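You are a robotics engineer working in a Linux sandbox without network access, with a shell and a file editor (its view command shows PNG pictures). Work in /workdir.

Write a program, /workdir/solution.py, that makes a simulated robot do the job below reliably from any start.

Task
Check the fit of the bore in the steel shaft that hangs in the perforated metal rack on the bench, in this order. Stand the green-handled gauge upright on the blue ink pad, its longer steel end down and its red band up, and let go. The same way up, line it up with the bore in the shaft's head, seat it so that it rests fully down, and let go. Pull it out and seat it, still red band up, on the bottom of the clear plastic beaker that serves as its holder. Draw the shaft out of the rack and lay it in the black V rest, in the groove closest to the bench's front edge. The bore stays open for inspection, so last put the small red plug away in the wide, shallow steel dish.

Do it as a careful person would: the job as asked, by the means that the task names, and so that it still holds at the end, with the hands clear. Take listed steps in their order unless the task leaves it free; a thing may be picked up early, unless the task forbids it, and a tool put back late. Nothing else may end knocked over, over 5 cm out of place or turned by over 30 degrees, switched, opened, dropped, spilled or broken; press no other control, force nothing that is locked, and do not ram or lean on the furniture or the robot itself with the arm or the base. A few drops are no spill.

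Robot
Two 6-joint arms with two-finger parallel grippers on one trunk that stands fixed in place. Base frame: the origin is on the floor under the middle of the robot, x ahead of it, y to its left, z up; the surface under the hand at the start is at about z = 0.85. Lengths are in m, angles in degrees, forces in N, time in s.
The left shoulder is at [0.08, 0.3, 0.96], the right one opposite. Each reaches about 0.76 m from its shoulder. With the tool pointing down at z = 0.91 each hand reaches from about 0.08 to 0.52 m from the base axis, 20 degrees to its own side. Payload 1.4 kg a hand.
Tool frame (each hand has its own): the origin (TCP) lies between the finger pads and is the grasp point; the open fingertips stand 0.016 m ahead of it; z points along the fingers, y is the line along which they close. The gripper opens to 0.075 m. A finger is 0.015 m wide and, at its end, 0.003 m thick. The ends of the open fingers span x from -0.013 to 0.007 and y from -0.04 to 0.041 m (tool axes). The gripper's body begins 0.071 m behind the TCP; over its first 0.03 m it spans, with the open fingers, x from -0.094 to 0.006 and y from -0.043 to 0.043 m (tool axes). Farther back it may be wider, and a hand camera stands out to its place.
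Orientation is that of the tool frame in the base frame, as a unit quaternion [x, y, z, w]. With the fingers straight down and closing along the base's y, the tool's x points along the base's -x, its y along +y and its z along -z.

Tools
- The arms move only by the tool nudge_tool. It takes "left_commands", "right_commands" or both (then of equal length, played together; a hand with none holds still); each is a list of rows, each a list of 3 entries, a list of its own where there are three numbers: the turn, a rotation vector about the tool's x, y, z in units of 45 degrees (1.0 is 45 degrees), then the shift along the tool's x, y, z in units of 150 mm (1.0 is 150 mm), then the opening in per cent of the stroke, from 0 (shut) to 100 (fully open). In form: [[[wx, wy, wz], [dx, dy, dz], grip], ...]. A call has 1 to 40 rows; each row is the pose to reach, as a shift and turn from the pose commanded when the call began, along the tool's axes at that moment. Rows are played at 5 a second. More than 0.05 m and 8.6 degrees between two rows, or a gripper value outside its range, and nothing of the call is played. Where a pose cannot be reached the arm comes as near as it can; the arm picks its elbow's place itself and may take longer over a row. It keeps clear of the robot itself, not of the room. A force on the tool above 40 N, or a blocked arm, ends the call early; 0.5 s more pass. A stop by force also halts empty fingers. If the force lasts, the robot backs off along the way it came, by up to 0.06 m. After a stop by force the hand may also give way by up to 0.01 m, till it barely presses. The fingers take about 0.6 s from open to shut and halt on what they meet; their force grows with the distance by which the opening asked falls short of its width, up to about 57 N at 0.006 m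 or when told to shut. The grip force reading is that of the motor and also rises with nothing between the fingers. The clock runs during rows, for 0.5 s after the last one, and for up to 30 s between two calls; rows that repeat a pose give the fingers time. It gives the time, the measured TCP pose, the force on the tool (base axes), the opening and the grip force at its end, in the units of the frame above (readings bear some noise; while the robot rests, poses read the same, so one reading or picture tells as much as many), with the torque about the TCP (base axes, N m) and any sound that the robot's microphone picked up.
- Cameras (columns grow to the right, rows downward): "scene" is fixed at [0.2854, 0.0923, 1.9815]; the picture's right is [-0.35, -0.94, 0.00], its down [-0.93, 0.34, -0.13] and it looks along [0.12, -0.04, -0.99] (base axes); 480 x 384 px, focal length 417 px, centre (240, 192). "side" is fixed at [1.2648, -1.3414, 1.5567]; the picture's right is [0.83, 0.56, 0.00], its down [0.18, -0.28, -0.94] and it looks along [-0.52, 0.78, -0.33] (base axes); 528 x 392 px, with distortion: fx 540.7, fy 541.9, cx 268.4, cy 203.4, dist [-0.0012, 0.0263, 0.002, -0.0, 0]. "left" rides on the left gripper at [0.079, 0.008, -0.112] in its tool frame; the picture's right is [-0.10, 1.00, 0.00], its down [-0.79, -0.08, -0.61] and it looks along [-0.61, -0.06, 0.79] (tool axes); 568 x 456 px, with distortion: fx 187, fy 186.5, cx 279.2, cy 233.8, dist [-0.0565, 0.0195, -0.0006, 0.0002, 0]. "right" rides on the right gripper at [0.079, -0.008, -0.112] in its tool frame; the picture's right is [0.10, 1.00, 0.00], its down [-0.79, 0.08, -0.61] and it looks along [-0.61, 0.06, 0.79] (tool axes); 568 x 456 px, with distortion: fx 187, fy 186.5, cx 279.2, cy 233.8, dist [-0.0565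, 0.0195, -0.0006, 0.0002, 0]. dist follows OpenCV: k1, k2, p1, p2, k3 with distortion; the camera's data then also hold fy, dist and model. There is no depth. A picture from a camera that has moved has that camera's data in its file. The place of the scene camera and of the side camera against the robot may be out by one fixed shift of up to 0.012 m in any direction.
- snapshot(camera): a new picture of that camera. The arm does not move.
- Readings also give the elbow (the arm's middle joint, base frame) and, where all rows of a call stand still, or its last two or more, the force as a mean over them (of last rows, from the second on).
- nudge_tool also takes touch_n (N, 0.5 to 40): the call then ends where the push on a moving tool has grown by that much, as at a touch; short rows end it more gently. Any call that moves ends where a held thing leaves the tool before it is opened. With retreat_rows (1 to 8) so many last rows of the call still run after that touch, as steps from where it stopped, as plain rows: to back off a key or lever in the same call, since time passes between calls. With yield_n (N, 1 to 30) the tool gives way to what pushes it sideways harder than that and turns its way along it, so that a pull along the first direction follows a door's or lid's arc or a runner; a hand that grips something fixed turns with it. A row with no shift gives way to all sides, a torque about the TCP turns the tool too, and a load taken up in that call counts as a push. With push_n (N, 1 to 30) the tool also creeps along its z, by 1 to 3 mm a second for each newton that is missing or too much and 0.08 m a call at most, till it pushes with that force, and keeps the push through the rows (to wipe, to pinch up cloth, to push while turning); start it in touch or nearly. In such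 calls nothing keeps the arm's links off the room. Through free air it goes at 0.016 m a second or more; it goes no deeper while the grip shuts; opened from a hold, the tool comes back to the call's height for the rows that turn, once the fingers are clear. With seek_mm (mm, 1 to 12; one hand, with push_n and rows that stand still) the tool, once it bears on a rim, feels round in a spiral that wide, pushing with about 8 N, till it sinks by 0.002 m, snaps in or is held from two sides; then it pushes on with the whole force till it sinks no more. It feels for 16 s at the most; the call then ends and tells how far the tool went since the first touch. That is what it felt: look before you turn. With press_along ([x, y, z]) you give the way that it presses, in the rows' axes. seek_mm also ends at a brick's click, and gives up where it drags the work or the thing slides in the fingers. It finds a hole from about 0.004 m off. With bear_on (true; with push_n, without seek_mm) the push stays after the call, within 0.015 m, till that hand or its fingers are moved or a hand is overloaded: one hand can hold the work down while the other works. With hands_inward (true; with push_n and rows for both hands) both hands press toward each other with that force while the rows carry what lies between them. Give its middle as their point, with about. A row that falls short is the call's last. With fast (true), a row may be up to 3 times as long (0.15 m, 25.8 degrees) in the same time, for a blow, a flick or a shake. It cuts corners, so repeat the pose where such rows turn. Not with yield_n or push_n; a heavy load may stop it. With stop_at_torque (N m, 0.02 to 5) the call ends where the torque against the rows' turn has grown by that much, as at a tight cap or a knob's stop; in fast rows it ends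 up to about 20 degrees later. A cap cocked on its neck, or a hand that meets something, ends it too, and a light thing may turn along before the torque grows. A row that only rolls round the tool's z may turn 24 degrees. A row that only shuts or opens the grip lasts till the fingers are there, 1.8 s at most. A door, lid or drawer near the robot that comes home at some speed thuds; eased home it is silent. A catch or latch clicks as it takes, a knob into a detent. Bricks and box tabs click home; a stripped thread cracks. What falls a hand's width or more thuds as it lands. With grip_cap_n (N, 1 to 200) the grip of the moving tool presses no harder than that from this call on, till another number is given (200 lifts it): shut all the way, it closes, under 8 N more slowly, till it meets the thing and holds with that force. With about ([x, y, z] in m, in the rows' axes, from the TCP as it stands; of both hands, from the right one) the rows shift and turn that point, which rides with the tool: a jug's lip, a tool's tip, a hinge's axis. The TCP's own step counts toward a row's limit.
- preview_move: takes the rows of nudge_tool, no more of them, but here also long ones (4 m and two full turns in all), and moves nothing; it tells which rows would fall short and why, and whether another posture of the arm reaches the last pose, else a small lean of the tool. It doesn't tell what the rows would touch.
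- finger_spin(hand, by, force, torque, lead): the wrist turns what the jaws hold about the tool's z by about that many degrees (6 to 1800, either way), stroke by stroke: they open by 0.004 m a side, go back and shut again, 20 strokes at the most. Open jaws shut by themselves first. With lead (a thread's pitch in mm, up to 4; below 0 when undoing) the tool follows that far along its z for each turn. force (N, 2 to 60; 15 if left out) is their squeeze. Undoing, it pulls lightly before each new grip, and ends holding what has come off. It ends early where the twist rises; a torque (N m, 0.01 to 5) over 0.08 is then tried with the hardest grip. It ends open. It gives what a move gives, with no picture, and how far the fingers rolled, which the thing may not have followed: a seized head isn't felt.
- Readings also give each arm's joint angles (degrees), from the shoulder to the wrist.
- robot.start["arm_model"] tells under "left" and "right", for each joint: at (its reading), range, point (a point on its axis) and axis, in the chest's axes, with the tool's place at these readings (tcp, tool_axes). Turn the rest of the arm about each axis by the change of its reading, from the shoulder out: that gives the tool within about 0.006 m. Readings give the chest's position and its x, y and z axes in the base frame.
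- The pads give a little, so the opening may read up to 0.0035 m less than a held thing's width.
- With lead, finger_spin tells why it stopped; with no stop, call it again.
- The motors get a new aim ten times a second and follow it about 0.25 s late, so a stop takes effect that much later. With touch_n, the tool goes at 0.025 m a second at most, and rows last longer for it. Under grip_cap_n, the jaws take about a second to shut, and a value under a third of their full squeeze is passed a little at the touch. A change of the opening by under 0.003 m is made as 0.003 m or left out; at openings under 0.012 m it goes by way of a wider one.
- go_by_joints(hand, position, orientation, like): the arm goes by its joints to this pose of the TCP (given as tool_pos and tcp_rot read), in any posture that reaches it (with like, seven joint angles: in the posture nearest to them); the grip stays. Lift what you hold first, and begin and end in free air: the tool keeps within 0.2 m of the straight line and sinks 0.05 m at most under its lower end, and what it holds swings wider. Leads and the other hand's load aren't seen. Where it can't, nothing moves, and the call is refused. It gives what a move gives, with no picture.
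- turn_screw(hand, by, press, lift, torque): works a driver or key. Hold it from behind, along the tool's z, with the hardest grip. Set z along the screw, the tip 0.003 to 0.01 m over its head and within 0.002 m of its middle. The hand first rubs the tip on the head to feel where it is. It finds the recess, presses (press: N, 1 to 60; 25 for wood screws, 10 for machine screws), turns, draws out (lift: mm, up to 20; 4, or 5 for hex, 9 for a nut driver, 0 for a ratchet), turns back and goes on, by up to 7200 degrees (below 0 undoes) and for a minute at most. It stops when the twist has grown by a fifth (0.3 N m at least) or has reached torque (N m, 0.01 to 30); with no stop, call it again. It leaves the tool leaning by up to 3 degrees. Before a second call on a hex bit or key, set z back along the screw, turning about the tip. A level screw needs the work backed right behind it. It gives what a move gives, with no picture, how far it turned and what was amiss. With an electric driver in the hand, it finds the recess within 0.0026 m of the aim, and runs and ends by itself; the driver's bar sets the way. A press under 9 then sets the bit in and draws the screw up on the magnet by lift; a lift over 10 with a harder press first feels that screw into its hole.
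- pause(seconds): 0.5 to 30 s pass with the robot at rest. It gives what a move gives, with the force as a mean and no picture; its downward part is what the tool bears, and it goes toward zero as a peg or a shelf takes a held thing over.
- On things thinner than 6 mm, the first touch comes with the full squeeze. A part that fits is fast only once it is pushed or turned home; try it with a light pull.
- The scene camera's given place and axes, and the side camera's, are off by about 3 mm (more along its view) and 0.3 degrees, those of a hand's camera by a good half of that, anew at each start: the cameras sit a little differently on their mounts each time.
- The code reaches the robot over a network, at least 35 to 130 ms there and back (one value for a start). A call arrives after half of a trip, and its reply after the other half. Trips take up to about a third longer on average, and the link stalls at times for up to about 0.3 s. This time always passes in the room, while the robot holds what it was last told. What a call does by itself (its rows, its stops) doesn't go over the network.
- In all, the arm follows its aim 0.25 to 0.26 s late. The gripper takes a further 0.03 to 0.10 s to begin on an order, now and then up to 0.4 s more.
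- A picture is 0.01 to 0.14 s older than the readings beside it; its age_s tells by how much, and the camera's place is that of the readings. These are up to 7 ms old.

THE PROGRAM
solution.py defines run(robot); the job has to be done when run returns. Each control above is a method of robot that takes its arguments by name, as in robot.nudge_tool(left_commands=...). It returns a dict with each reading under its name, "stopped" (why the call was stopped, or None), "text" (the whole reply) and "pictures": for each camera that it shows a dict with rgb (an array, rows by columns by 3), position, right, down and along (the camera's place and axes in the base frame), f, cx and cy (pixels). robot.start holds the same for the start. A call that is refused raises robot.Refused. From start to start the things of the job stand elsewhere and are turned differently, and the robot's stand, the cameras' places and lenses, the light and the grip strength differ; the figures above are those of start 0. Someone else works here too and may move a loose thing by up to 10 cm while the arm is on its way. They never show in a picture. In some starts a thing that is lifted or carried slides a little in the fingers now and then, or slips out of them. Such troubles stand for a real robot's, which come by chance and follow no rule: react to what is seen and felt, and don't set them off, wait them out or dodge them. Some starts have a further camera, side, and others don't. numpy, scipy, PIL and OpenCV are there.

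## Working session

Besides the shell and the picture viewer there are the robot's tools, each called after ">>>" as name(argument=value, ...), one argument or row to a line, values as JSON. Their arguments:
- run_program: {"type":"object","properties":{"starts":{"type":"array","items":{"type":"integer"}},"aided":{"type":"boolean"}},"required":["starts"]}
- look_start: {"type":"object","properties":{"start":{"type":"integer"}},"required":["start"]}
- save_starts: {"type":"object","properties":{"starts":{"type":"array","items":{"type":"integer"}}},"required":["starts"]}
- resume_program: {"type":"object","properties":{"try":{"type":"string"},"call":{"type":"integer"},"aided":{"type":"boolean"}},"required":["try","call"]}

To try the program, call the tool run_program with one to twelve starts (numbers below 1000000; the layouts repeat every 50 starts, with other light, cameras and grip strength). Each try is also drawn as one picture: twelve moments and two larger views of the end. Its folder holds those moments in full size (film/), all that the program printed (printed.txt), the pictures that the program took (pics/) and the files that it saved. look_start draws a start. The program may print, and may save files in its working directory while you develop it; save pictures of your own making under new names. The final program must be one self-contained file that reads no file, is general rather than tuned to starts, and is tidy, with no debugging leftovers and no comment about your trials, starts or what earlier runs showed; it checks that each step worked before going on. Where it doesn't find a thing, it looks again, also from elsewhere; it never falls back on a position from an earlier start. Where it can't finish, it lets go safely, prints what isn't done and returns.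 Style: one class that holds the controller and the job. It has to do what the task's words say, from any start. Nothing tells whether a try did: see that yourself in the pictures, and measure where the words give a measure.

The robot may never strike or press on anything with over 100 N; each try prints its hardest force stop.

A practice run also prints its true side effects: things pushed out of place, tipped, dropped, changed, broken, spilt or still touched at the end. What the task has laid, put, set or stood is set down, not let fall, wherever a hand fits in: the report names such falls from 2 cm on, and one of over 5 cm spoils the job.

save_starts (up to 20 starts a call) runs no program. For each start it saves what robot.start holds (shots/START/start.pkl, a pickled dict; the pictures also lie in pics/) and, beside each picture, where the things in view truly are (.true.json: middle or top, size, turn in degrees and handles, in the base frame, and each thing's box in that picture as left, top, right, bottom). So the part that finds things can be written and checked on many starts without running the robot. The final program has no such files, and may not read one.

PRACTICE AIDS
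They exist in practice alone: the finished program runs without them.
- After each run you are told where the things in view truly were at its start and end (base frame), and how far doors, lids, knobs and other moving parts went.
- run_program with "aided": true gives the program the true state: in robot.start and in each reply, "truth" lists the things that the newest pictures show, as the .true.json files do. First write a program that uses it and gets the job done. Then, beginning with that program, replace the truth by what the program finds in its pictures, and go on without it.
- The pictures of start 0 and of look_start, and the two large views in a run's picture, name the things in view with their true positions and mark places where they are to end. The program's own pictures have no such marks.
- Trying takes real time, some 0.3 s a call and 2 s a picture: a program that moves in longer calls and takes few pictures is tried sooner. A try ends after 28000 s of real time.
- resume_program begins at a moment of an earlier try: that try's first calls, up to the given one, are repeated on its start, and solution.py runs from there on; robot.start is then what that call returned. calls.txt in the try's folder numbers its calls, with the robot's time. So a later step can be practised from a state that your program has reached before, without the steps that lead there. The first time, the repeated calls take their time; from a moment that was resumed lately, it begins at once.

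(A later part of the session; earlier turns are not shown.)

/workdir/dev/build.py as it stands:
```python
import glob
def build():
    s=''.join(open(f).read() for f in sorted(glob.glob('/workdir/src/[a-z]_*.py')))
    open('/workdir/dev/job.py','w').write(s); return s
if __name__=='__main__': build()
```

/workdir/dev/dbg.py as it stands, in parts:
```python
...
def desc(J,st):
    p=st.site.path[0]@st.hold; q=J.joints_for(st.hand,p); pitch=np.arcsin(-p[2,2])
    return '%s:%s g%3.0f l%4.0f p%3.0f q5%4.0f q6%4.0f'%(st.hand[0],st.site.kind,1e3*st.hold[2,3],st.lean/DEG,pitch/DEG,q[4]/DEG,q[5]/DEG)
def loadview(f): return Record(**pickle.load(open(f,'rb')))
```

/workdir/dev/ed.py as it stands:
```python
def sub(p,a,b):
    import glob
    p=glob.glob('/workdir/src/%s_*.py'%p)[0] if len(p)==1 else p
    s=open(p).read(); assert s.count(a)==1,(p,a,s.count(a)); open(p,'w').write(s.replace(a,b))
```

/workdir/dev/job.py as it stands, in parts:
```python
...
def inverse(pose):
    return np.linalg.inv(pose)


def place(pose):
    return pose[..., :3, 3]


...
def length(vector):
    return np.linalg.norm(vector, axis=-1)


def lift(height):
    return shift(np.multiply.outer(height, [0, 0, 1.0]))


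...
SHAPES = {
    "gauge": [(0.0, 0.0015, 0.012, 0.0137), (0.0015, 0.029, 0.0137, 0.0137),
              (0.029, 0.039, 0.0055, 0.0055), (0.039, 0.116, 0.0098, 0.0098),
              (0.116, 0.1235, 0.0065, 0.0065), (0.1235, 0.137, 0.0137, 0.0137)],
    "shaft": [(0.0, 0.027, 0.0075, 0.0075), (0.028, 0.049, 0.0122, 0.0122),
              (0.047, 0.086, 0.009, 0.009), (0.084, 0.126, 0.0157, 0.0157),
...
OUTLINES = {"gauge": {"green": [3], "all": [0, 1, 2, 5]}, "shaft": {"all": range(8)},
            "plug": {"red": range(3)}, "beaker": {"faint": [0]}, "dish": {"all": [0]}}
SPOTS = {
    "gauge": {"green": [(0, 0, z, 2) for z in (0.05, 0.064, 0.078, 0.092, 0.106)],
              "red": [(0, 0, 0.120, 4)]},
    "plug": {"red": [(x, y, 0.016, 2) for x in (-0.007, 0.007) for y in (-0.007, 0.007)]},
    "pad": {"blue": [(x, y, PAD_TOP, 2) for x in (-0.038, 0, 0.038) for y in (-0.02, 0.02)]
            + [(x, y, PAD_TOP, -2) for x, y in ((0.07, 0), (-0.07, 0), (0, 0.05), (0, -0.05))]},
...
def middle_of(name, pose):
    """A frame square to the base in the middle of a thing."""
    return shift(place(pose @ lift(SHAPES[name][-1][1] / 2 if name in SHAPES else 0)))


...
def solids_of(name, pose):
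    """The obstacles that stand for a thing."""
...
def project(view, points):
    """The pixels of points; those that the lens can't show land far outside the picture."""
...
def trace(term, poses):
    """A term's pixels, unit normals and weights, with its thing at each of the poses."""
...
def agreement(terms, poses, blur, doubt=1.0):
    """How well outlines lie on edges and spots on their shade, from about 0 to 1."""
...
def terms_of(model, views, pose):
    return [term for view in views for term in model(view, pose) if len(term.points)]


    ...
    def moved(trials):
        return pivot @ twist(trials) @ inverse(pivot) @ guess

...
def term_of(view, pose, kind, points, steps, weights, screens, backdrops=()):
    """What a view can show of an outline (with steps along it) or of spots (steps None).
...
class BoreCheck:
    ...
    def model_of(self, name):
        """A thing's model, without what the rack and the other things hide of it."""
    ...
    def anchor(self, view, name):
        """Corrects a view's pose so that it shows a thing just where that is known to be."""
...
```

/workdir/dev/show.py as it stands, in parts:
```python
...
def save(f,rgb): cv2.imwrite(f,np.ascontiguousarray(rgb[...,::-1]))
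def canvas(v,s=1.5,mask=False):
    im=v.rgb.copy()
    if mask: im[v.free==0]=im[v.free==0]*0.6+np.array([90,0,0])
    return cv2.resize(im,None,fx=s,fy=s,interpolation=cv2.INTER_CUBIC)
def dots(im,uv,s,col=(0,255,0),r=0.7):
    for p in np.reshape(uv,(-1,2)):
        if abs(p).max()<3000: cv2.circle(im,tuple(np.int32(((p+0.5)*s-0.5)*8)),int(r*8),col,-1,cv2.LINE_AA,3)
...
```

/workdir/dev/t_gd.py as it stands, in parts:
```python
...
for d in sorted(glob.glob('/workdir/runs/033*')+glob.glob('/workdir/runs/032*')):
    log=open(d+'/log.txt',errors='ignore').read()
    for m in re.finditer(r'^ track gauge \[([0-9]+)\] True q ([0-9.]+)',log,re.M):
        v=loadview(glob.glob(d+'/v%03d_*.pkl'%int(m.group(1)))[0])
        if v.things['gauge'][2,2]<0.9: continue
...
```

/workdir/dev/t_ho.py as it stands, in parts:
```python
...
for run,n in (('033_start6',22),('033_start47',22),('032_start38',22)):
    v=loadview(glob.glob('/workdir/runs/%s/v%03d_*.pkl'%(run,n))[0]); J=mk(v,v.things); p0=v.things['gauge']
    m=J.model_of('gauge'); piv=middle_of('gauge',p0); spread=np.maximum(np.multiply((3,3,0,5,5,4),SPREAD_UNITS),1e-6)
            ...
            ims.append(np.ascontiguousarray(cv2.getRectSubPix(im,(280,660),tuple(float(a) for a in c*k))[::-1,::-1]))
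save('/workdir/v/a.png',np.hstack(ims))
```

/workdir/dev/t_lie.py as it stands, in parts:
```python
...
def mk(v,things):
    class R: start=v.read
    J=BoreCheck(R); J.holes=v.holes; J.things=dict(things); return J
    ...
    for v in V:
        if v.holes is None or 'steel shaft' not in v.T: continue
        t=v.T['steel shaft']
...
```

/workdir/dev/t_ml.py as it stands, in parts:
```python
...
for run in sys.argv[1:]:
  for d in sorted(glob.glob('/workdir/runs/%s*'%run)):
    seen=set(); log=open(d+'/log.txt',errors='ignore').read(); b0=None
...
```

```bash
cd /workdir/dev; export OMP_NUM_THREADS=1; cat > /tmp/e.py <<'EOF'
from ed import sub
sub('b','''              (0.029, 0.039, 0.0055, 0.0055), (0.039, 0.116, 0.0098, 0.0098),
              (0.116, 0.1235, 0.0065, 0.0065), (0.1235, 0.137, 0.0137, 0.0137)],''','''              (0.029, 0.041, 0.0055, 0.0055), (0.041, 0.114, 0.0094, 0.0094),
              (0.114, 0.1232, 0.0065, 0.0065), (0.1232, 0.137, 0.0137, 0.0137)],''')
sub('b','"red": [(0, 0, 0.120, 4)]','"red": [(0, 0, 0.1185, 4)]')
sub('c','''    doubt = 1 + 0.2 * sum(np.abs(term.weights).sum() for term in terms)
    for blur in np.repeat(blurs, 2):
        merit = (agreement(terms, moved(trials), blur, doubt)
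                 - 0.004 * ((trials / spread) ** 2).sum(1))''','''    doubt = 1 + sum(np.abs(term.weights).sum() for term in terms)
    for blur in np.repeat(blurs, 2):
        merit = (agreement(terms, moved(trials), blur, doubt)
                 - 0.0025 * ((trials / spread) ** 2).sum(1))''')
sub('c','''    size = 0.012 * view.focal[0] / length(eye)
    terms = [term_of(view, pose, kind, np.array(spots)[:, :3], None,
                     np.array(spots)[:, 3] * size / 4, screens)
             for kind, spots in SPOTS.get(name, {}).items()]
''','''    own = solids_of(name, pose) if len(SHAPES.get(name, ())) > 1 else []
    steel = [own[index] for index in OUTLINES[name]["all"]] if name == "gauge" else []
    terms = []
    for kind, spots in SPOTS.get(name, {}).items():
        points, weights = np.array(spots)[:, :3], np.array(spots)[:, 3]
        sizes = np.minimum(0.003 * view.focal[0] / length(points - eye), 3)
        terms.append(term_of(view, pose, kind, points, None, weights * sizes, screens + steel))
''')
sub('c','''    own = solids_of(name, pose) if len(SHAPES[name]) > 1 else []
    for kind, chosen''','''    for kind, chosen''')
EOF
PYTHONPATH=. python /tmp/e.py; python build.py; python t_ho.py; python t_gd.py | grep green; python t_ml.py 033 032 | cut -c1-120
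```

```text
033_start6 [ 0.  0. -0.  0. -0. -0.] q 0.03 gs 1.00/17 rs 0.06/12 g -0.02/33 a -0.13/94
033_start6 [ 0.7  0.8 -0.   2.9 -4.  -4.4] q 0.58 gs 0.76/22 rs 0.97/12 g 0.61/38 a 0.51/95
033_start6 [-0.3  1.8  0.   3.3 -3.6 -4.2] q 0.59 gs 1.00/17 rs 0.94/12 g 0.61/38 a 0.50/95
033_start47 [ 0.  0.  0. -0. -0. -0.] q 0.33 gs 0.77/29 rs 0.34/12 g 0.55/36 a 0.13/95
033_start47 [ 0.4  0.6  0.  -0.4 -0.2 -3. ] q 0.61 gs 0.89/23 rs 0.99/12 g 0.66/37 a 0.50/97
033_start47 [ 0.2  0.8  0.  -0.4  0.  -2.9] q 0.61 gs 0.90/23 rs 0.98/12 g 0.67/36 a 0.49/97
032_start38 [-0. -0. -0.  0.  0. -0.] q 0.50 gs 0.76/23 rs 0.83/12 g 0.59/33 a 0.39/98
032_start38 [-0.  -0.3 -0.   0.5  0.  -1.2] q 0.57 gs 0.70/29 rs 0.98/12 g 0.64/31 a 0.48/98
032_start38 [-0.7  0.3 -0.   0.7  0.4 -1.1] q 0.57 gs 0.76/23 rs 0.97/12 g 0.65/31 a 0.47/97
('green', False, 1, np.float64(0.0094)) 468 dz -0.0 dr -0.3 mm mad 0.72
('green', False, 2, np.float64(0.0094)) 1070 dz -0.0 dr -0.2 mm mad 0.71
('green', False, 3, np.float64(0.0094)) 324 dz 0.0 dr -0.2 mm mad 0.70
('green', True, np.float64(0.041), np.float64(0.0094)) 307 dz -0.8 dr -1.4 mm mad 0.63
('green', True, np.float64(0.114), np.float64(0.0094)) 296 dz -0.5 dr -0.9 mm mad 0.55
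033_start1 gauge (56, 57) True [0.45 0.52 0.52] before [ 2. -8.  5.] 0 after [ 3. -1.  4.] 6
033_start1 gauge (59, 60) True [0.46 0.52 0.49] before [ 3. 36. -9.] -22 after [ 3. 32. -9.] -22
033_start2 gauge (22, 23) True [0.49 0.51 0.51] before [ 4. -6.  8.] 0 after [ 0. -2.  7.] 0
033_start2 shaft (28, 29) True [0.32 0.33 0.33] before [-4.  3.  2.] -4 after [-0.  1.  1.] -4
033_start4 gauge (28, 29) True [0.58 0.61 0.6 ] before [ 3. -1.  1.] -6 after [ 6.  2. -5.] -6
033_start4 gauge (30, 31) True [0.6  0.61 0.61] before [ 8.  3. -5.] -6 after [ 6.  2. -5.] -6
033_start47 gauge (23, 24) True [0.56 0.63 0.64] before [ 6. -1.  0.] -5 after [4. 2. 0.] -5
033_start6 gauge (10, 11) True [0.48 0.48 0.48] before [-9. -3.  3.] -1 after [-6. -2. -3.] -1
033_start6 shaft (31, 32) True [0.37 0.38 0.38] before [-5. -4.  3.] 1 after [-4. -4.  2.] 1
033_start8 gauge (24, 25) True [0.33 0.33 0.4 ] before [-4. -4.  2.] -0 after [ 2.  3. -1.] 7
032_start20 gauge (29, 30) True [0.53 0.56 0.56] before [ 2. -1.  3.] -6 after [ 6.  4. -4.] -6
032_start20 gauge (31, 32) True [0.52 0.56 0.57] before [ 8.  3. -4.] -6 after [ 7.  3. -4.] -6
032_start38 gauge (10, 11) True [0.35 0.35 0.35] before [-6. -2. -0.] -1 after [-4. -1. -7.] -1
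032_start38 gauge (23, 24) True [0.55 0.6  0.61] before [ 4. -2.  2.] -6 after [ 6.  0. -0.] -6
032_start38 shaft (31, 32) True [0.35 0.33 0.33] before [-1. -8. -1.] 0 after [-2. -8. -1.] 0
032_start5 gauge (15, 16) True [0.51 0.51 0.5 ] before [-4.  0.  8.] -0 after [-4. -4. -3.] -0
032_start7 gauge (21, 22) True [0.45 0.48 0.53] before [ 5. -3.  6.] -0 after [-6.  3.  5.] 4
gauge 49 median 3.5 mm 0.7 deg, mean 4.6 mm 1.9 deg, ok 49
shaft 11 median 4.7 mm 0.9 deg, mean 4.5 mm 1.1 deg, ok 11
plug 11 median 3.3 mm 0.5 deg, mean 3.1 mm 0.5 deg, ok 11
```

```bash
cd /workdir/dev; export OMP_NUM_THREADS=1; cat > t_ml2.py <<'EOF'
from t_lie import *
import re
for run in sys.argv[1:]:
  for d in sorted(glob.glob('/workdir/runs/%s*'%run)):
    seen=set(); log=open(d+'/log.txt',errors='ignore').read(); b0=None
    for m in re.finditer(r'^ track (gauge) \[([0-9, ]+)\]',log,re.M):
        name=m.group(1); ns=tuple(int(x) for x in m.group(2).split(','))
        if len(ns)!=2 or (name,ns) in seen: continue
        seen.add((name,ns)); V=[loadview(glob.glob(d+'/v%03d_*.pkl'%n)[0]) for n in ns]; v=V[-1]
        hands=[h for h,l in V[0].loads.items() if l and l.name==name]
        if not hands or TN[name] not in v.T: continue
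        h=hands[0]; J=mk(v,v.things); p0=v.tools[h]@inverse(v.loads[h].grip); t=v.T[TN[name]]; out=''
        tl=lambda p: np.arccos(np.clip(p[2,2],-1,1))/DEG
        for VV in V[:1],V:
          for spread in (0,0,0,5,3,4),(1,5,1,5,2,4),(2,15,2,15,4,12):
            p,q=job.fit(J.model_of(name),VV,p0,v.tools[h],np.multiply(spread,SPREAD_UNITS)); out+=' %.2f/%-3.0f'%(q,tl(p))
          out+=' |'
        print(d[14:].replace('_start','.'),ns[0],'g%3.0f l%4.0f'%(1e3*v.loads[h].grip[2,3],v.loads[h].lean/DEG),'true %2d p0 %2.0f |'%(t['tilt'],tl(p0)),out)
EOF
python t_ml2.py 033 032
```

```text
033.1 18 g 61 l 150 true  1 p0  0 |  0.52/0   0.53/2   0.52/2   | 0.48/0   0.46/2   0.46/3   |
033.1 24 g127 l   0 true  1 p0  0 |  0.54/0   0.61/1   0.61/1   | 0.47/0   0.53/1   0.54/1   |
033.1 36 g 65 l -20 true  1 p0  0 |  0.35/0   0.38/2   0.38/2   | 0.35/0   0.37/2   0.37/2   |
033.1 56 g128 l   0 true  0 p0  0 |  0.48/0   0.55/5   0.55/6   | 0.45/0   0.52/5   0.52/6   |
033.1 59 g141 l   0 true 22 p0  0 |  0.52/0   0.57/6   0.54/31  | 0.46/0   0.52/6   0.50/28  |
033.15 19 g 77 l 140 true  1 p0  1 |  0.37/1   0.41/1   0.41/1   | 0.32/1   0.34/2   0.34/2   |
033.15 26 g 77 l 140 true  1 p0  1 |  0.37/1   0.41/1   0.40/1   | 0.34/1   0.34/2   0.34/2   |
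033.15 35 g 77 l 140 true  2 p0  0 |  0.37/0   0.40/2   0.40/2   | 0.32/0   0.35/2   0.35/3   |
033.15 37 g 80 l 140 true  1 p0  0 |  0.39/0   0.39/1   0.40/1   | 0.35/0   0.35/0   0.35/0   |
033.2 10 g 91 l 150 true  1 p0  1 |  0.54/1   0.56/0   0.56/0   | 0.51/1   0.54/0   0.54/0   |
033.2 22 g128 l   0 true  0 p0  0 |  0.51/0   0.51/1   0.54/5   | 0.49/0   0.49/1   0.51/5   |
033.4 28 g128 l  40 true  6 p0  0 |  0.58/0   0.60/3   0.60/3   | 0.58/0   0.60/3   0.60/3   |
033.4 30 g134 l  40 true  6 p0  0 |  0.60/0   0.61/2   0.61/2   | 0.60/0   0.61/2   0.62/3   |
033.4 36 g129 l   0 true  0 p0  0 |  0.44/0   0.49/1   0.49/1   | 0.46/0   0.49/1   0.49/1   |
033.4 41 g128 l   0 true  0 p0  0 |  0.48/0   0.47/1   0.53/10  | 0.46/0   0.45/1   0.45/1   |
033.47 10 g 91 l 150 true  1 p0  0 |  0.52/0   0.52/1   0.52/1   | 0.48/0   0.48/1   0.48/1   |
033.47 23 g124 l  30 true  5 p0  0 |  0.56/0   0.64/4   0.65/4   | 0.56/0   0.64/4   0.64/4   |
033.6 10 g 76 l 150 true  1 p0  0 |  0.56/0   0.56/1   0.56/1   | 0.48/0   0.48/1   0.48/1   |
033.6 23 g127 l  30 true  6 p0  0 |  0.58/0   0.66/5   0.66/5   | 0.54/0   0.63/5   0.63/5   |
033.6 25 g131 l  30 true  6 p0  0 |  0.57/0   0.64/4   0.65/5   | 0.54/0   0.62/4   0.63/5   |
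033.8 9 g 76 l 150 true  0 p0  1 |  0.52/1   0.53/1   0.51/5   | 0.48/1   0.50/1   0.50/1   |
033.8 15 g126 l   0 true  1 p0  0 |  0.59/0   0.58/1   0.58/1   | 0.48/0   0.49/1   0.48/1   |
033.8 21 g127 l   0 true  0 p0  0 |  0.34/0   0.35/6   0.38/8   | 0.32/0   0.32/5   0.35/2   |
033.8 24 g126 l   0 true  1 p0  1 |  0.34/1   0.42/8   0.42/8   | 0.33/1   0.39/8   0.39/8   |
033.9 10 g 76 l 150 true  0 p0  1 |  0.58/1   0.57/1   0.57/1   | 0.53/1   0.52/1   0.52/1   |
033.9 16 g131 l   0 true  0 p0  0 |  0.55/0   0.57/2   0.60/3   | 0.50/0   0.50/0   0.48/0   |
033.9 21 g127 l   0 true  0 p0  0 |  0.46/0   0.49/3   0.49/3   | 0.45/0   0.48/3   0.48/3   |
032.12 10 g 76 l 150 true  1 p0  1 |  0.55/1   0.56/1   0.55/1   | 0.49/1   0.51/1   0.50/2   |
032.12 16 g126 l   0 true  3 p0  0 |  0.42/0   0.58/3   0.59/3   | 0.42/0   0.55/3   0.55/3   |
032.12 19 g133 l   0 true  0 p0  0 |  0.48/0   0.50/1   0.51/0   | 0.48/0   0.49/1   0.49/1   |
032.20 29 g126 l  40 true  6 p0  0 |  0.57/0   0.59/3   0.57/2   | 0.53/0   0.56/3   0.56/4   |
032.20 31 g133 l  40 true  6 p0  0 |  0.57/0   0.57/1   0.57/2   | 0.52/0   0.54/2   0.57/3   |
032.20 50 g128 l   0 true  1 p0  1 |  0.47/1   0.52/4   0.53/6   | 0.47/1   0.52/4   0.52/6   |
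032.38 10 g 93 l 140 true  1 p0  0 |  0.32/0   0.36/1   0.33/1   | 0.35/0   0.37/1   0.35/1   |
032.38 23 g125 l  30 true  6 p0  0 |  0.60/0   0.64/3   0.65/3   | 0.55/0   0.61/4   0.61/4   |
032.5 15 g 91 l 160 true  1 p0  1 |  0.56/1   0.56/2   0.58/2   | 0.51/1   0.52/2   0.51/2   |
032.5 21 g128 l   0 true  1 p0  0 |  0.47/0   0.53/3   0.59/1   | 0.45/0   0.41/2   0.45/1   |
032.5 26 g128 l   0 true  1 p0  0 |  0.45/0   0.53/6   0.53/6   | 0.43/0   0.48/6   0.48/6   |
032.7 10 g 91 l 160 true  0 p0  1 |  0.54/1   0.53/0   0.53/0   | 0.47/1   0.47/0   0.47/0   |
032.7 21 g130 l   0 true  1 p0  1 |  0.45/1   0.55/7   0.41/7   | 0.45/1   0.43/6   0.53/5   |
032.7 24 g131 l   0 true  0 p0  0 |  0.44/0   0.53/6   0.55/7   | 0.42/0   0.48/3   0.54/7   |
```

```bash
cd /workdir/dev; export OMP_NUM_THREADS=1; cat > t_ml3.py <<'EOF'
from t_lie import *
ims=[]
for sp in sys.argv[1:]:
    run,n=sp.split('/'); v=loadview(glob.glob('/workdir/runs/%s/v%03d_*.pkl'%(run,int(n)))[0]); h=v.camera; name=v.loads[h].name
    J=mk(v,v.things); p0=v.tools[h]@inverse(v.loads[h].grip); col=[]
    for spread in (0,0,0,5,3,4),(2,15,2,15,4,12):
        p,q=job.fit(J.model_of(name),[v],p0,v.tools[h],np.multiply(spread,SPREAD_UNITS))
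        k=3; im=canvas(v,k)
        for t in terms_of(J.model_of(name),[v],p): dots(im,trace(t,p[None])[0],k,(0,255,0) if t.directions is not None else (255,255,0),0.7)
        c=project(v,place(middle_of(name,p0))[None])[0]
        im=np.ascontiguousarray(cv2.getRectSubPix(im,(200,700),tuple(float(a) for a in c*k))[::-1,::-1]); cv2.putText(im,'%s %.2f %.0f'%(n,q,np.arccos(p[2,2])/DEG),(5,20),0,0.6,(255,255,0),2); ims.append(im)
save('/workdir/v/a.png',np.hstack(ims))
EOF
python t_ml3.py 033_start8/24 032_start7/24 032_start5/26 033_start1/56 033_start1/59
```

```text
(no output)
```

View /workdir/v/a.png

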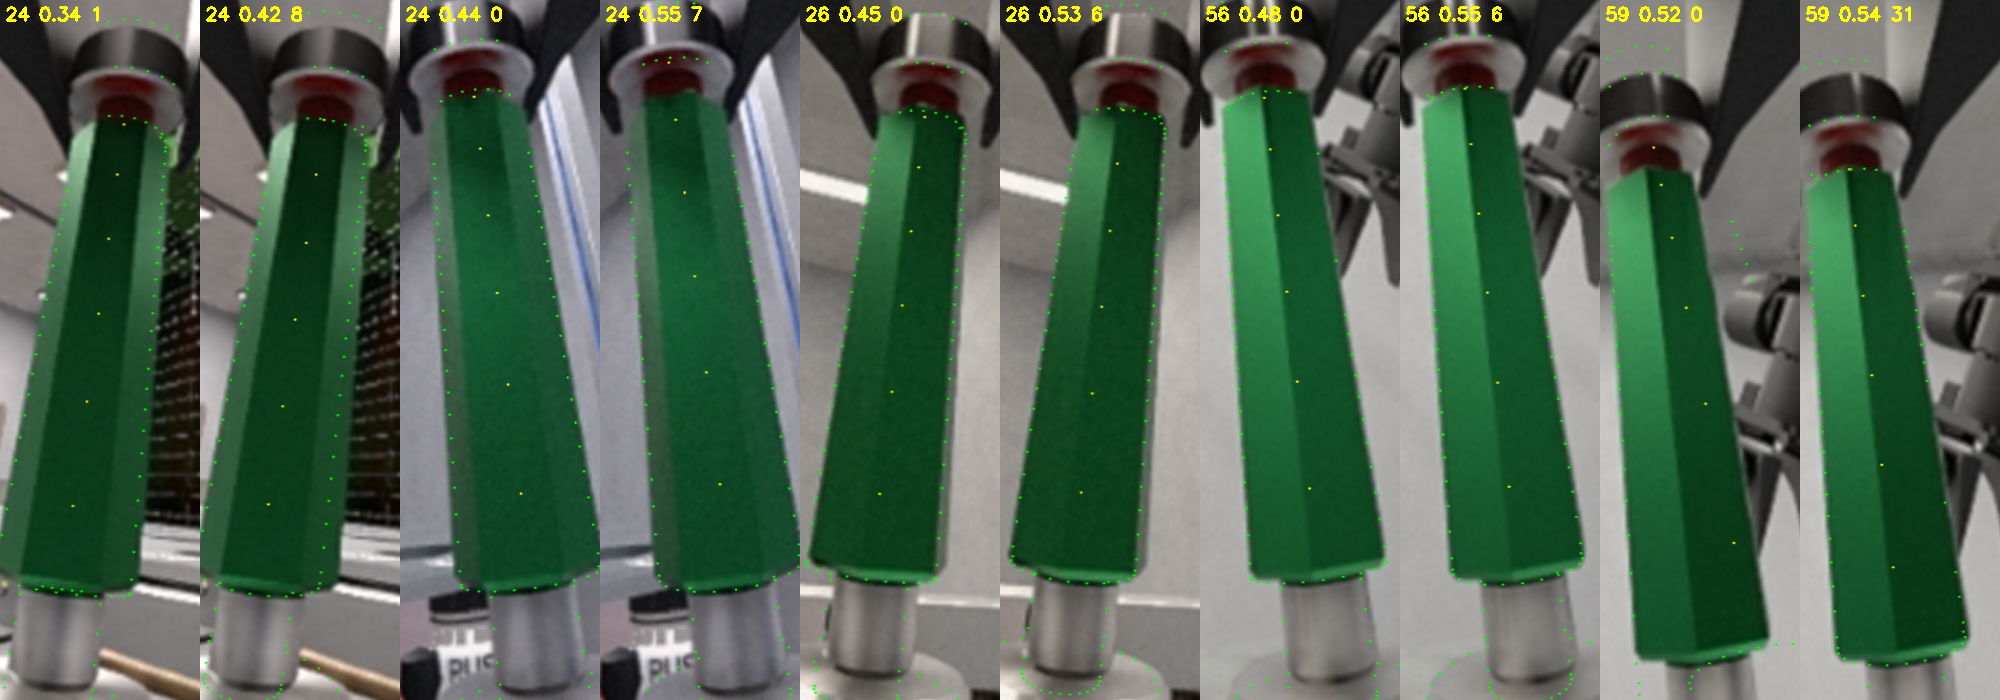

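```bash
cd /workdir/dev; export OMP_NUM_THREADS=1; cat > t_ml4.py <<'EOF'
from t_lie import *
import re
S0=list(SHAPES['gauge'])
for run in sys.argv[1:]:
  for d in sorted(glob.glob('/workdir/runs/%s*'%run)):
    seen=set(); log=open(d+'/log.txt',errors='ignore').read(); b0=None
    for m in re.finditer(r'^ track (gauge) \[([0-9, ]+)\]',log,re.M):
        name=m.group(1); ns=tuple(int(x) for x in m.group(2).split(','))
        if len(ns)!=2 or (name,ns) in seen: continue
        seen.add((name,ns)); V=[loadview(glob.glob(d+'/v%03d_*.pkl'%n)[0]) for n in ns]; v=V[-1]
        hands=[h for h,l in V[0].loads.items() if l and l.name==name]
        if not hands or TN[name] not in v.T: continue
        h=hands[0]; J=mk(v,v.things); p0=v.tools[h]@inverse(v.loads[h].grip); t=v.T[TN[name]]; out=''
        if v.loads[h].grip[2,3]<0.12: continue
        tl=lambda p: np.arccos(np.clip(p[2,2],-1,1))/DEG
        for spread in (0,0,0,5,3,4),(1,5,1,5,2,4):
          for r in (0.008,0.0088,0.0096,0.0104):
            SHAPES['gauge'][3]=(0.041,0.114,r,r)
            p,q=job.fit(J.model_of(name),V,p0,v.tools[h],np.multiply(spread,SPREAD_UNITS)); out+=' %.2f'%q+('/%-2.0f'%tl(p) if spread[0] else '')
          out+=' |'
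        print(d[14:].replace('_start','.'),ns[0],'l%3.0f'%(v.loads[h].lean/DEG),'true %2d |'%(t['tilt']),out)
EOF
python t_ml4.py 033 032
```

```text
033.1 24 l  0 true  1 |  0.38 0.47 0.45 0.40 | 0.43/3  0.51/2  0.51/1  0.42/2  |
033.1 56 l  0 true  0 |  0.39 0.44 0.44 0.42 | 0.45/9  0.47/2  0.52/6  0.46/11 |
033.1 59 l  0 true 22 |  0.42 0.47 0.43 0.41 | 0.44/11 0.50/4  0.51/6  0.48/3  |
033.2 22 l  0 true  0 |  0.37 0.44 0.49 0.38 | 0.38/16 0.41/7  0.49/0  0.40/7  |
033.4 28 l 40 true  6 |  0.30 0.48 0.60 0.59 | 0.49/10 0.60/6  0.61/2  0.59/1  |
033.4 30 l 40 true  6 |  0.39 0.53 0.61 0.58 | 0.54/9  0.61/5  0.61/1  0.57/2  |
033.4 36 l  0 true  0 |  0.37 0.46 0.45 0.38 | 0.40/1  0.49/1  0.48/1  0.39/1  |
033.4 41 l  0 true  0 |  0.42 0.43 0.46 0.43 | 0.37/7  0.40/2  0.47/0  0.47/5  |
033.47 23 l 30 true  5 |  0.50 0.49 0.57 0.58 | 0.51/9  0.57/6  0.64/3  0.61/1  |
033.6 23 l 30 true  6 |  0.35 0.48 0.55 0.50 | 0.54/10 0.61/7  0.62/4  0.53/1  |
033.6 25 l 30 true  6 |  0.38 0.50 0.56 0.52 | 0.54/10 0.59/5  0.59/3  0.53/1  |
033.8 15 l  0 true  1 |  0.42 0.47 0.46 0.43 | 0.41/1  0.49/2  0.46/1  0.44/1  |
033.8 21 l  0 true  0 |  0.33 0.31 0.32 0.39 | 0.32/2  0.31/2  0.33/4  0.41/1  |
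033.8 24 l  0 true  1 |  0.35 0.33 0.33 0.38 | 0.34/7  0.38/8  0.34/0  0.43/4  |
033.9 16 l  0 true  0 |  0.40 0.44 0.49 0.39 | 0.38/0  0.44/0  0.49/0  0.39/0  |
033.9 21 l  0 true  0 |  0.46 0.45 0.44 0.43 | 0.34/12 0.46/3  0.51/5  0.43/3  |
032.12 16 l  0 true  3 |  0.39 0.42 0.42 0.40 | 0.42/4  0.52/3  0.54/3  0.47/3  |
032.12 19 l  0 true  0 |  0.36 0.46 0.45 0.39 | 0.41/1  0.47/1  0.47/1  0.40/0  |
032.20 29 l 40 true  6 |  0.32 0.43 0.53 0.51 | 0.42/9  0.54/5  0.55/3  0.50/2  |
032.20 31 l 40 true  6 |  0.37 0.47 0.53 0.48 | 0.48/7  0.55/5  0.53/1  0.48/3  |
032.20 50 l  0 true  1 |  0.41 0.47 0.48 0.46 | 0.44/11 0.50/2  0.52/6  0.46/1  |
032.38 23 l 30 true  6 |  0.39 0.44 0.57 0.58 | 0.51/9  0.59/6  0.62/4  0.59/2  |
032.5 21 l  0 true  1 |  0.39 0.43 0.44 0.48 | 0.38/1  0.44/0  0.42/1  0.51/1  |
032.5 26 l  0 true  1 |  0.37 0.44 0.40 0.42 | 0.39/8  0.43/1  0.48/5  0.36/9  |
032.7 21 l  0 true  1 |  0.39 0.41 0.48 0.53 | 0.39/1  0.43/3  0.47/2  0.53/3  |
032.7 24 l  0 true  0 |  0.43 0.46 0.46 0.49 | 0.44/2  0.42/5  0.45/1  0.50/6  |
```

```bash
cd /workdir/dev; export OMP_NUM_THREADS=1; cat > t_ml5.py <<'EOF'
from t_lie import *
import re
for run in sys.argv[1:]:
  for d in sorted(glob.glob('/workdir/runs/%s*'%run)):
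    seen=set(); log=open(d+'/log.txt',errors='ignore').read(); b0=None
    for m in re.finditer(r'^ track (gauge) \[([0-9, ]+)\]',log,re.M):
        name=m.group(1); ns=tuple(int(x) for x in m.group(2).split(','))
        if len(ns)<2 or (name,ns) in seen: continue
        seen.add((name,ns)); V=[loadview(glob.glob(d+'/v%03d_*.pkl'%n)[0]) for n in ns]; v=V[-1]
        hands=[h for h,l in V[0].loads.items() if l and l.name==name]
        if not hands or TN[name] not in v.T or 'scene' in [x.camera for x in V]: continue
        h=hands[0]; J=mk(v,v.things); p0=V[0].tools[h]@inverse(v.loads[h].grip); t=v.T[TN[name]]; out=''
        V=[x for x in V if J.anchor(x,'shaft')]
        b0=place(J.things['shaft']@lift(0.09))-v.T['steel shaft']['c']
        tl=lambda p: np.arccos(np.clip(p[2,2],-1,1))/DEG
        for spread in (0,0,0,5,3,4),(1,2,1,5,3,4),(2,15,2,15,4,12):
            p,q=job.fit(J.model_of(name),V,p0,v.tools[h],np.multiply(spread,SPREAD_UNITS)); out+=' %.2f t%.1f %s f%s|'%(q,tl(p),mm(place(p@lift(0.0685))-t['c']-b0)[:2],mm(place(p)-t['c']-b0)[:2])
        print(d[14:].replace('_start','.'),ns[0],len(V),'T%d |'%(t['tilt']),re.sub(r' +',' ',out).replace('[ ','['))
EOF
python t_ml5.py 033 032
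```

```text
033.1 24 2 T1 |  0.51 t0.5 [1.1 -0.8] f[0.6 -0.6]| 0.55 t1.4 [0.9 -0.8] f[-0.8 -0.7]| 0.56 t1.7 [0.8 -0.4] f[-1.1 0.4]|
033.1 36 2 T1 |  0.38 t0.1 [-0.7 -0.2] f[-0.9 -0.1]| 0.41 t2.5 [-1.1 -1. ] f[-3.6 0.4]| 0.40 t2.8 [-1. -1.5] f[-3.7 0.4]|
033.15 63 3 T1 |  0.41 t0.4 [-2. 2.3] f[-2.4 2.6]| 0.43 t0.7 [-2. 1.8] f[-1.9 2.7]| 0.40 t2.2 [-2.1 0.4] f[-2.4 3.1]|
033.2 16 3 T1 |  0.32 t0.5 [0. 1.2] f[-0.5 1.5]| 0.34 t1.5 [-0. 1.4] f[1.6 0.6]| 0.34 t1.6 [-0.1 1.4] f[1.6 0.5]|
033.4 36 2 T0 |  0.45 t0.3 [-2. -1.] f[-2.4 -1. ]| 0.47 t0.7 [-1.8 -1. ] f[-1.3 -1.7]| 0.47 t1.2 [-2. -1.6] f[-1.1 -0.4]|
033.47 16 3 T3 |  0.29 t0.4 [0.6 0.2] f[1.1 0. ]| 0.32 t2.2 [1.1 0. ] f[3.6 -0.4]| 0.32 t2.1 [1. 0.] f[3.5 -0.3]|
033.6 16 3 T1 |  0.34 t0.3 [-0.3 -0.2] f[-0.7 -0.2]| 0.36 t1.1 [-0.6 -0.3] f[0.7 -0.3]| 0.36 t1.1 [-0.5 -0.3] f[0.8 -0.3]|
033.8 15 2 T1 |  0.53 t0.2 [-0.7 0.2] f[-0.9 0.1]| 0.53 t0.5 [-0.7 0.1] f[-0.7 -0.5]| 0.53 t0.5 [-0.7 0.1] f[-0.7 -0.5]|
033.9 16 2 T0 |  0.48 t0.4 [0.6 1.1] f[0.2 1.1]| 0.47 t0.3 [0.7 1.2] f[0.8 1.5]| 0.47 t0.4 [0.7 1.2] f[0.8 1.6]|
032.12 16 2 T3 |  0.43 t0.2 [0.4 1.5] f[0.5 1.7]| 0.57 t3.0 [0.1 1. ] f[-3. -0.8]| 0.57 t3.0 [0.1 1.1] f[-3. -0.8]|
032.12 19 2 T0 |  0.51 t0.2 [0.1 0.3] f[0.4 0.3]| 0.53 t0.5 [0.1 0.4] f[-0.1 1. ]| 0.53 t0.6 [0.1 0.4] f[-0.2 1. ]|
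032.20 37 3 T1 |  0.37 t0.3 [-2.2 -0.2] f[-2.5 -0.1]| 0.38 t1.4 [-2.6 0.1] f[-4.2 -0.4]| 0.38 t1.8 [-2.8 0. ] f[-4.8 -0.7]|
032.20 44 3 T1 |  0.37 t0.4 [-0.5 -0.1] f[-1. 0.1]| 0.40 t1.5 [-0.4 -0.1] f[0.9 1.1]| 0.40 t1.8 [-0.4 -0.2] f[1. 1.4]|
032.38 16 3 T2 |  0.31 t0.3 [-1.3 -0.4] f[-1.4 -0.1]| 0.32 t1.6 [-0.6 -0.7] f[1.2 -1.3]| 0.32 t1.6 [-0.6 -0.8] f[1.2 -1.3]|
032.5 21 2 T1 |  0.47 t0.2 [0.5 -1. ] f[0.5 -0.7]| 0.51 t0.9 [0.5 -1. ] f[-0.5 -1.3]| 0.51 t0.9 [0.5 -1. ] f[-0.5 -1.2]|
032.7 15 3 T1 |  0.39 t0.4 [-0.1 -0.2] f[0.2 -0.6]| 0.40 t0.5 [0.1 -0.6] f[-0.4 -0.4]| 0.39 t2.0 [-0.3 0.1] f[-1.5 2.1]|
```

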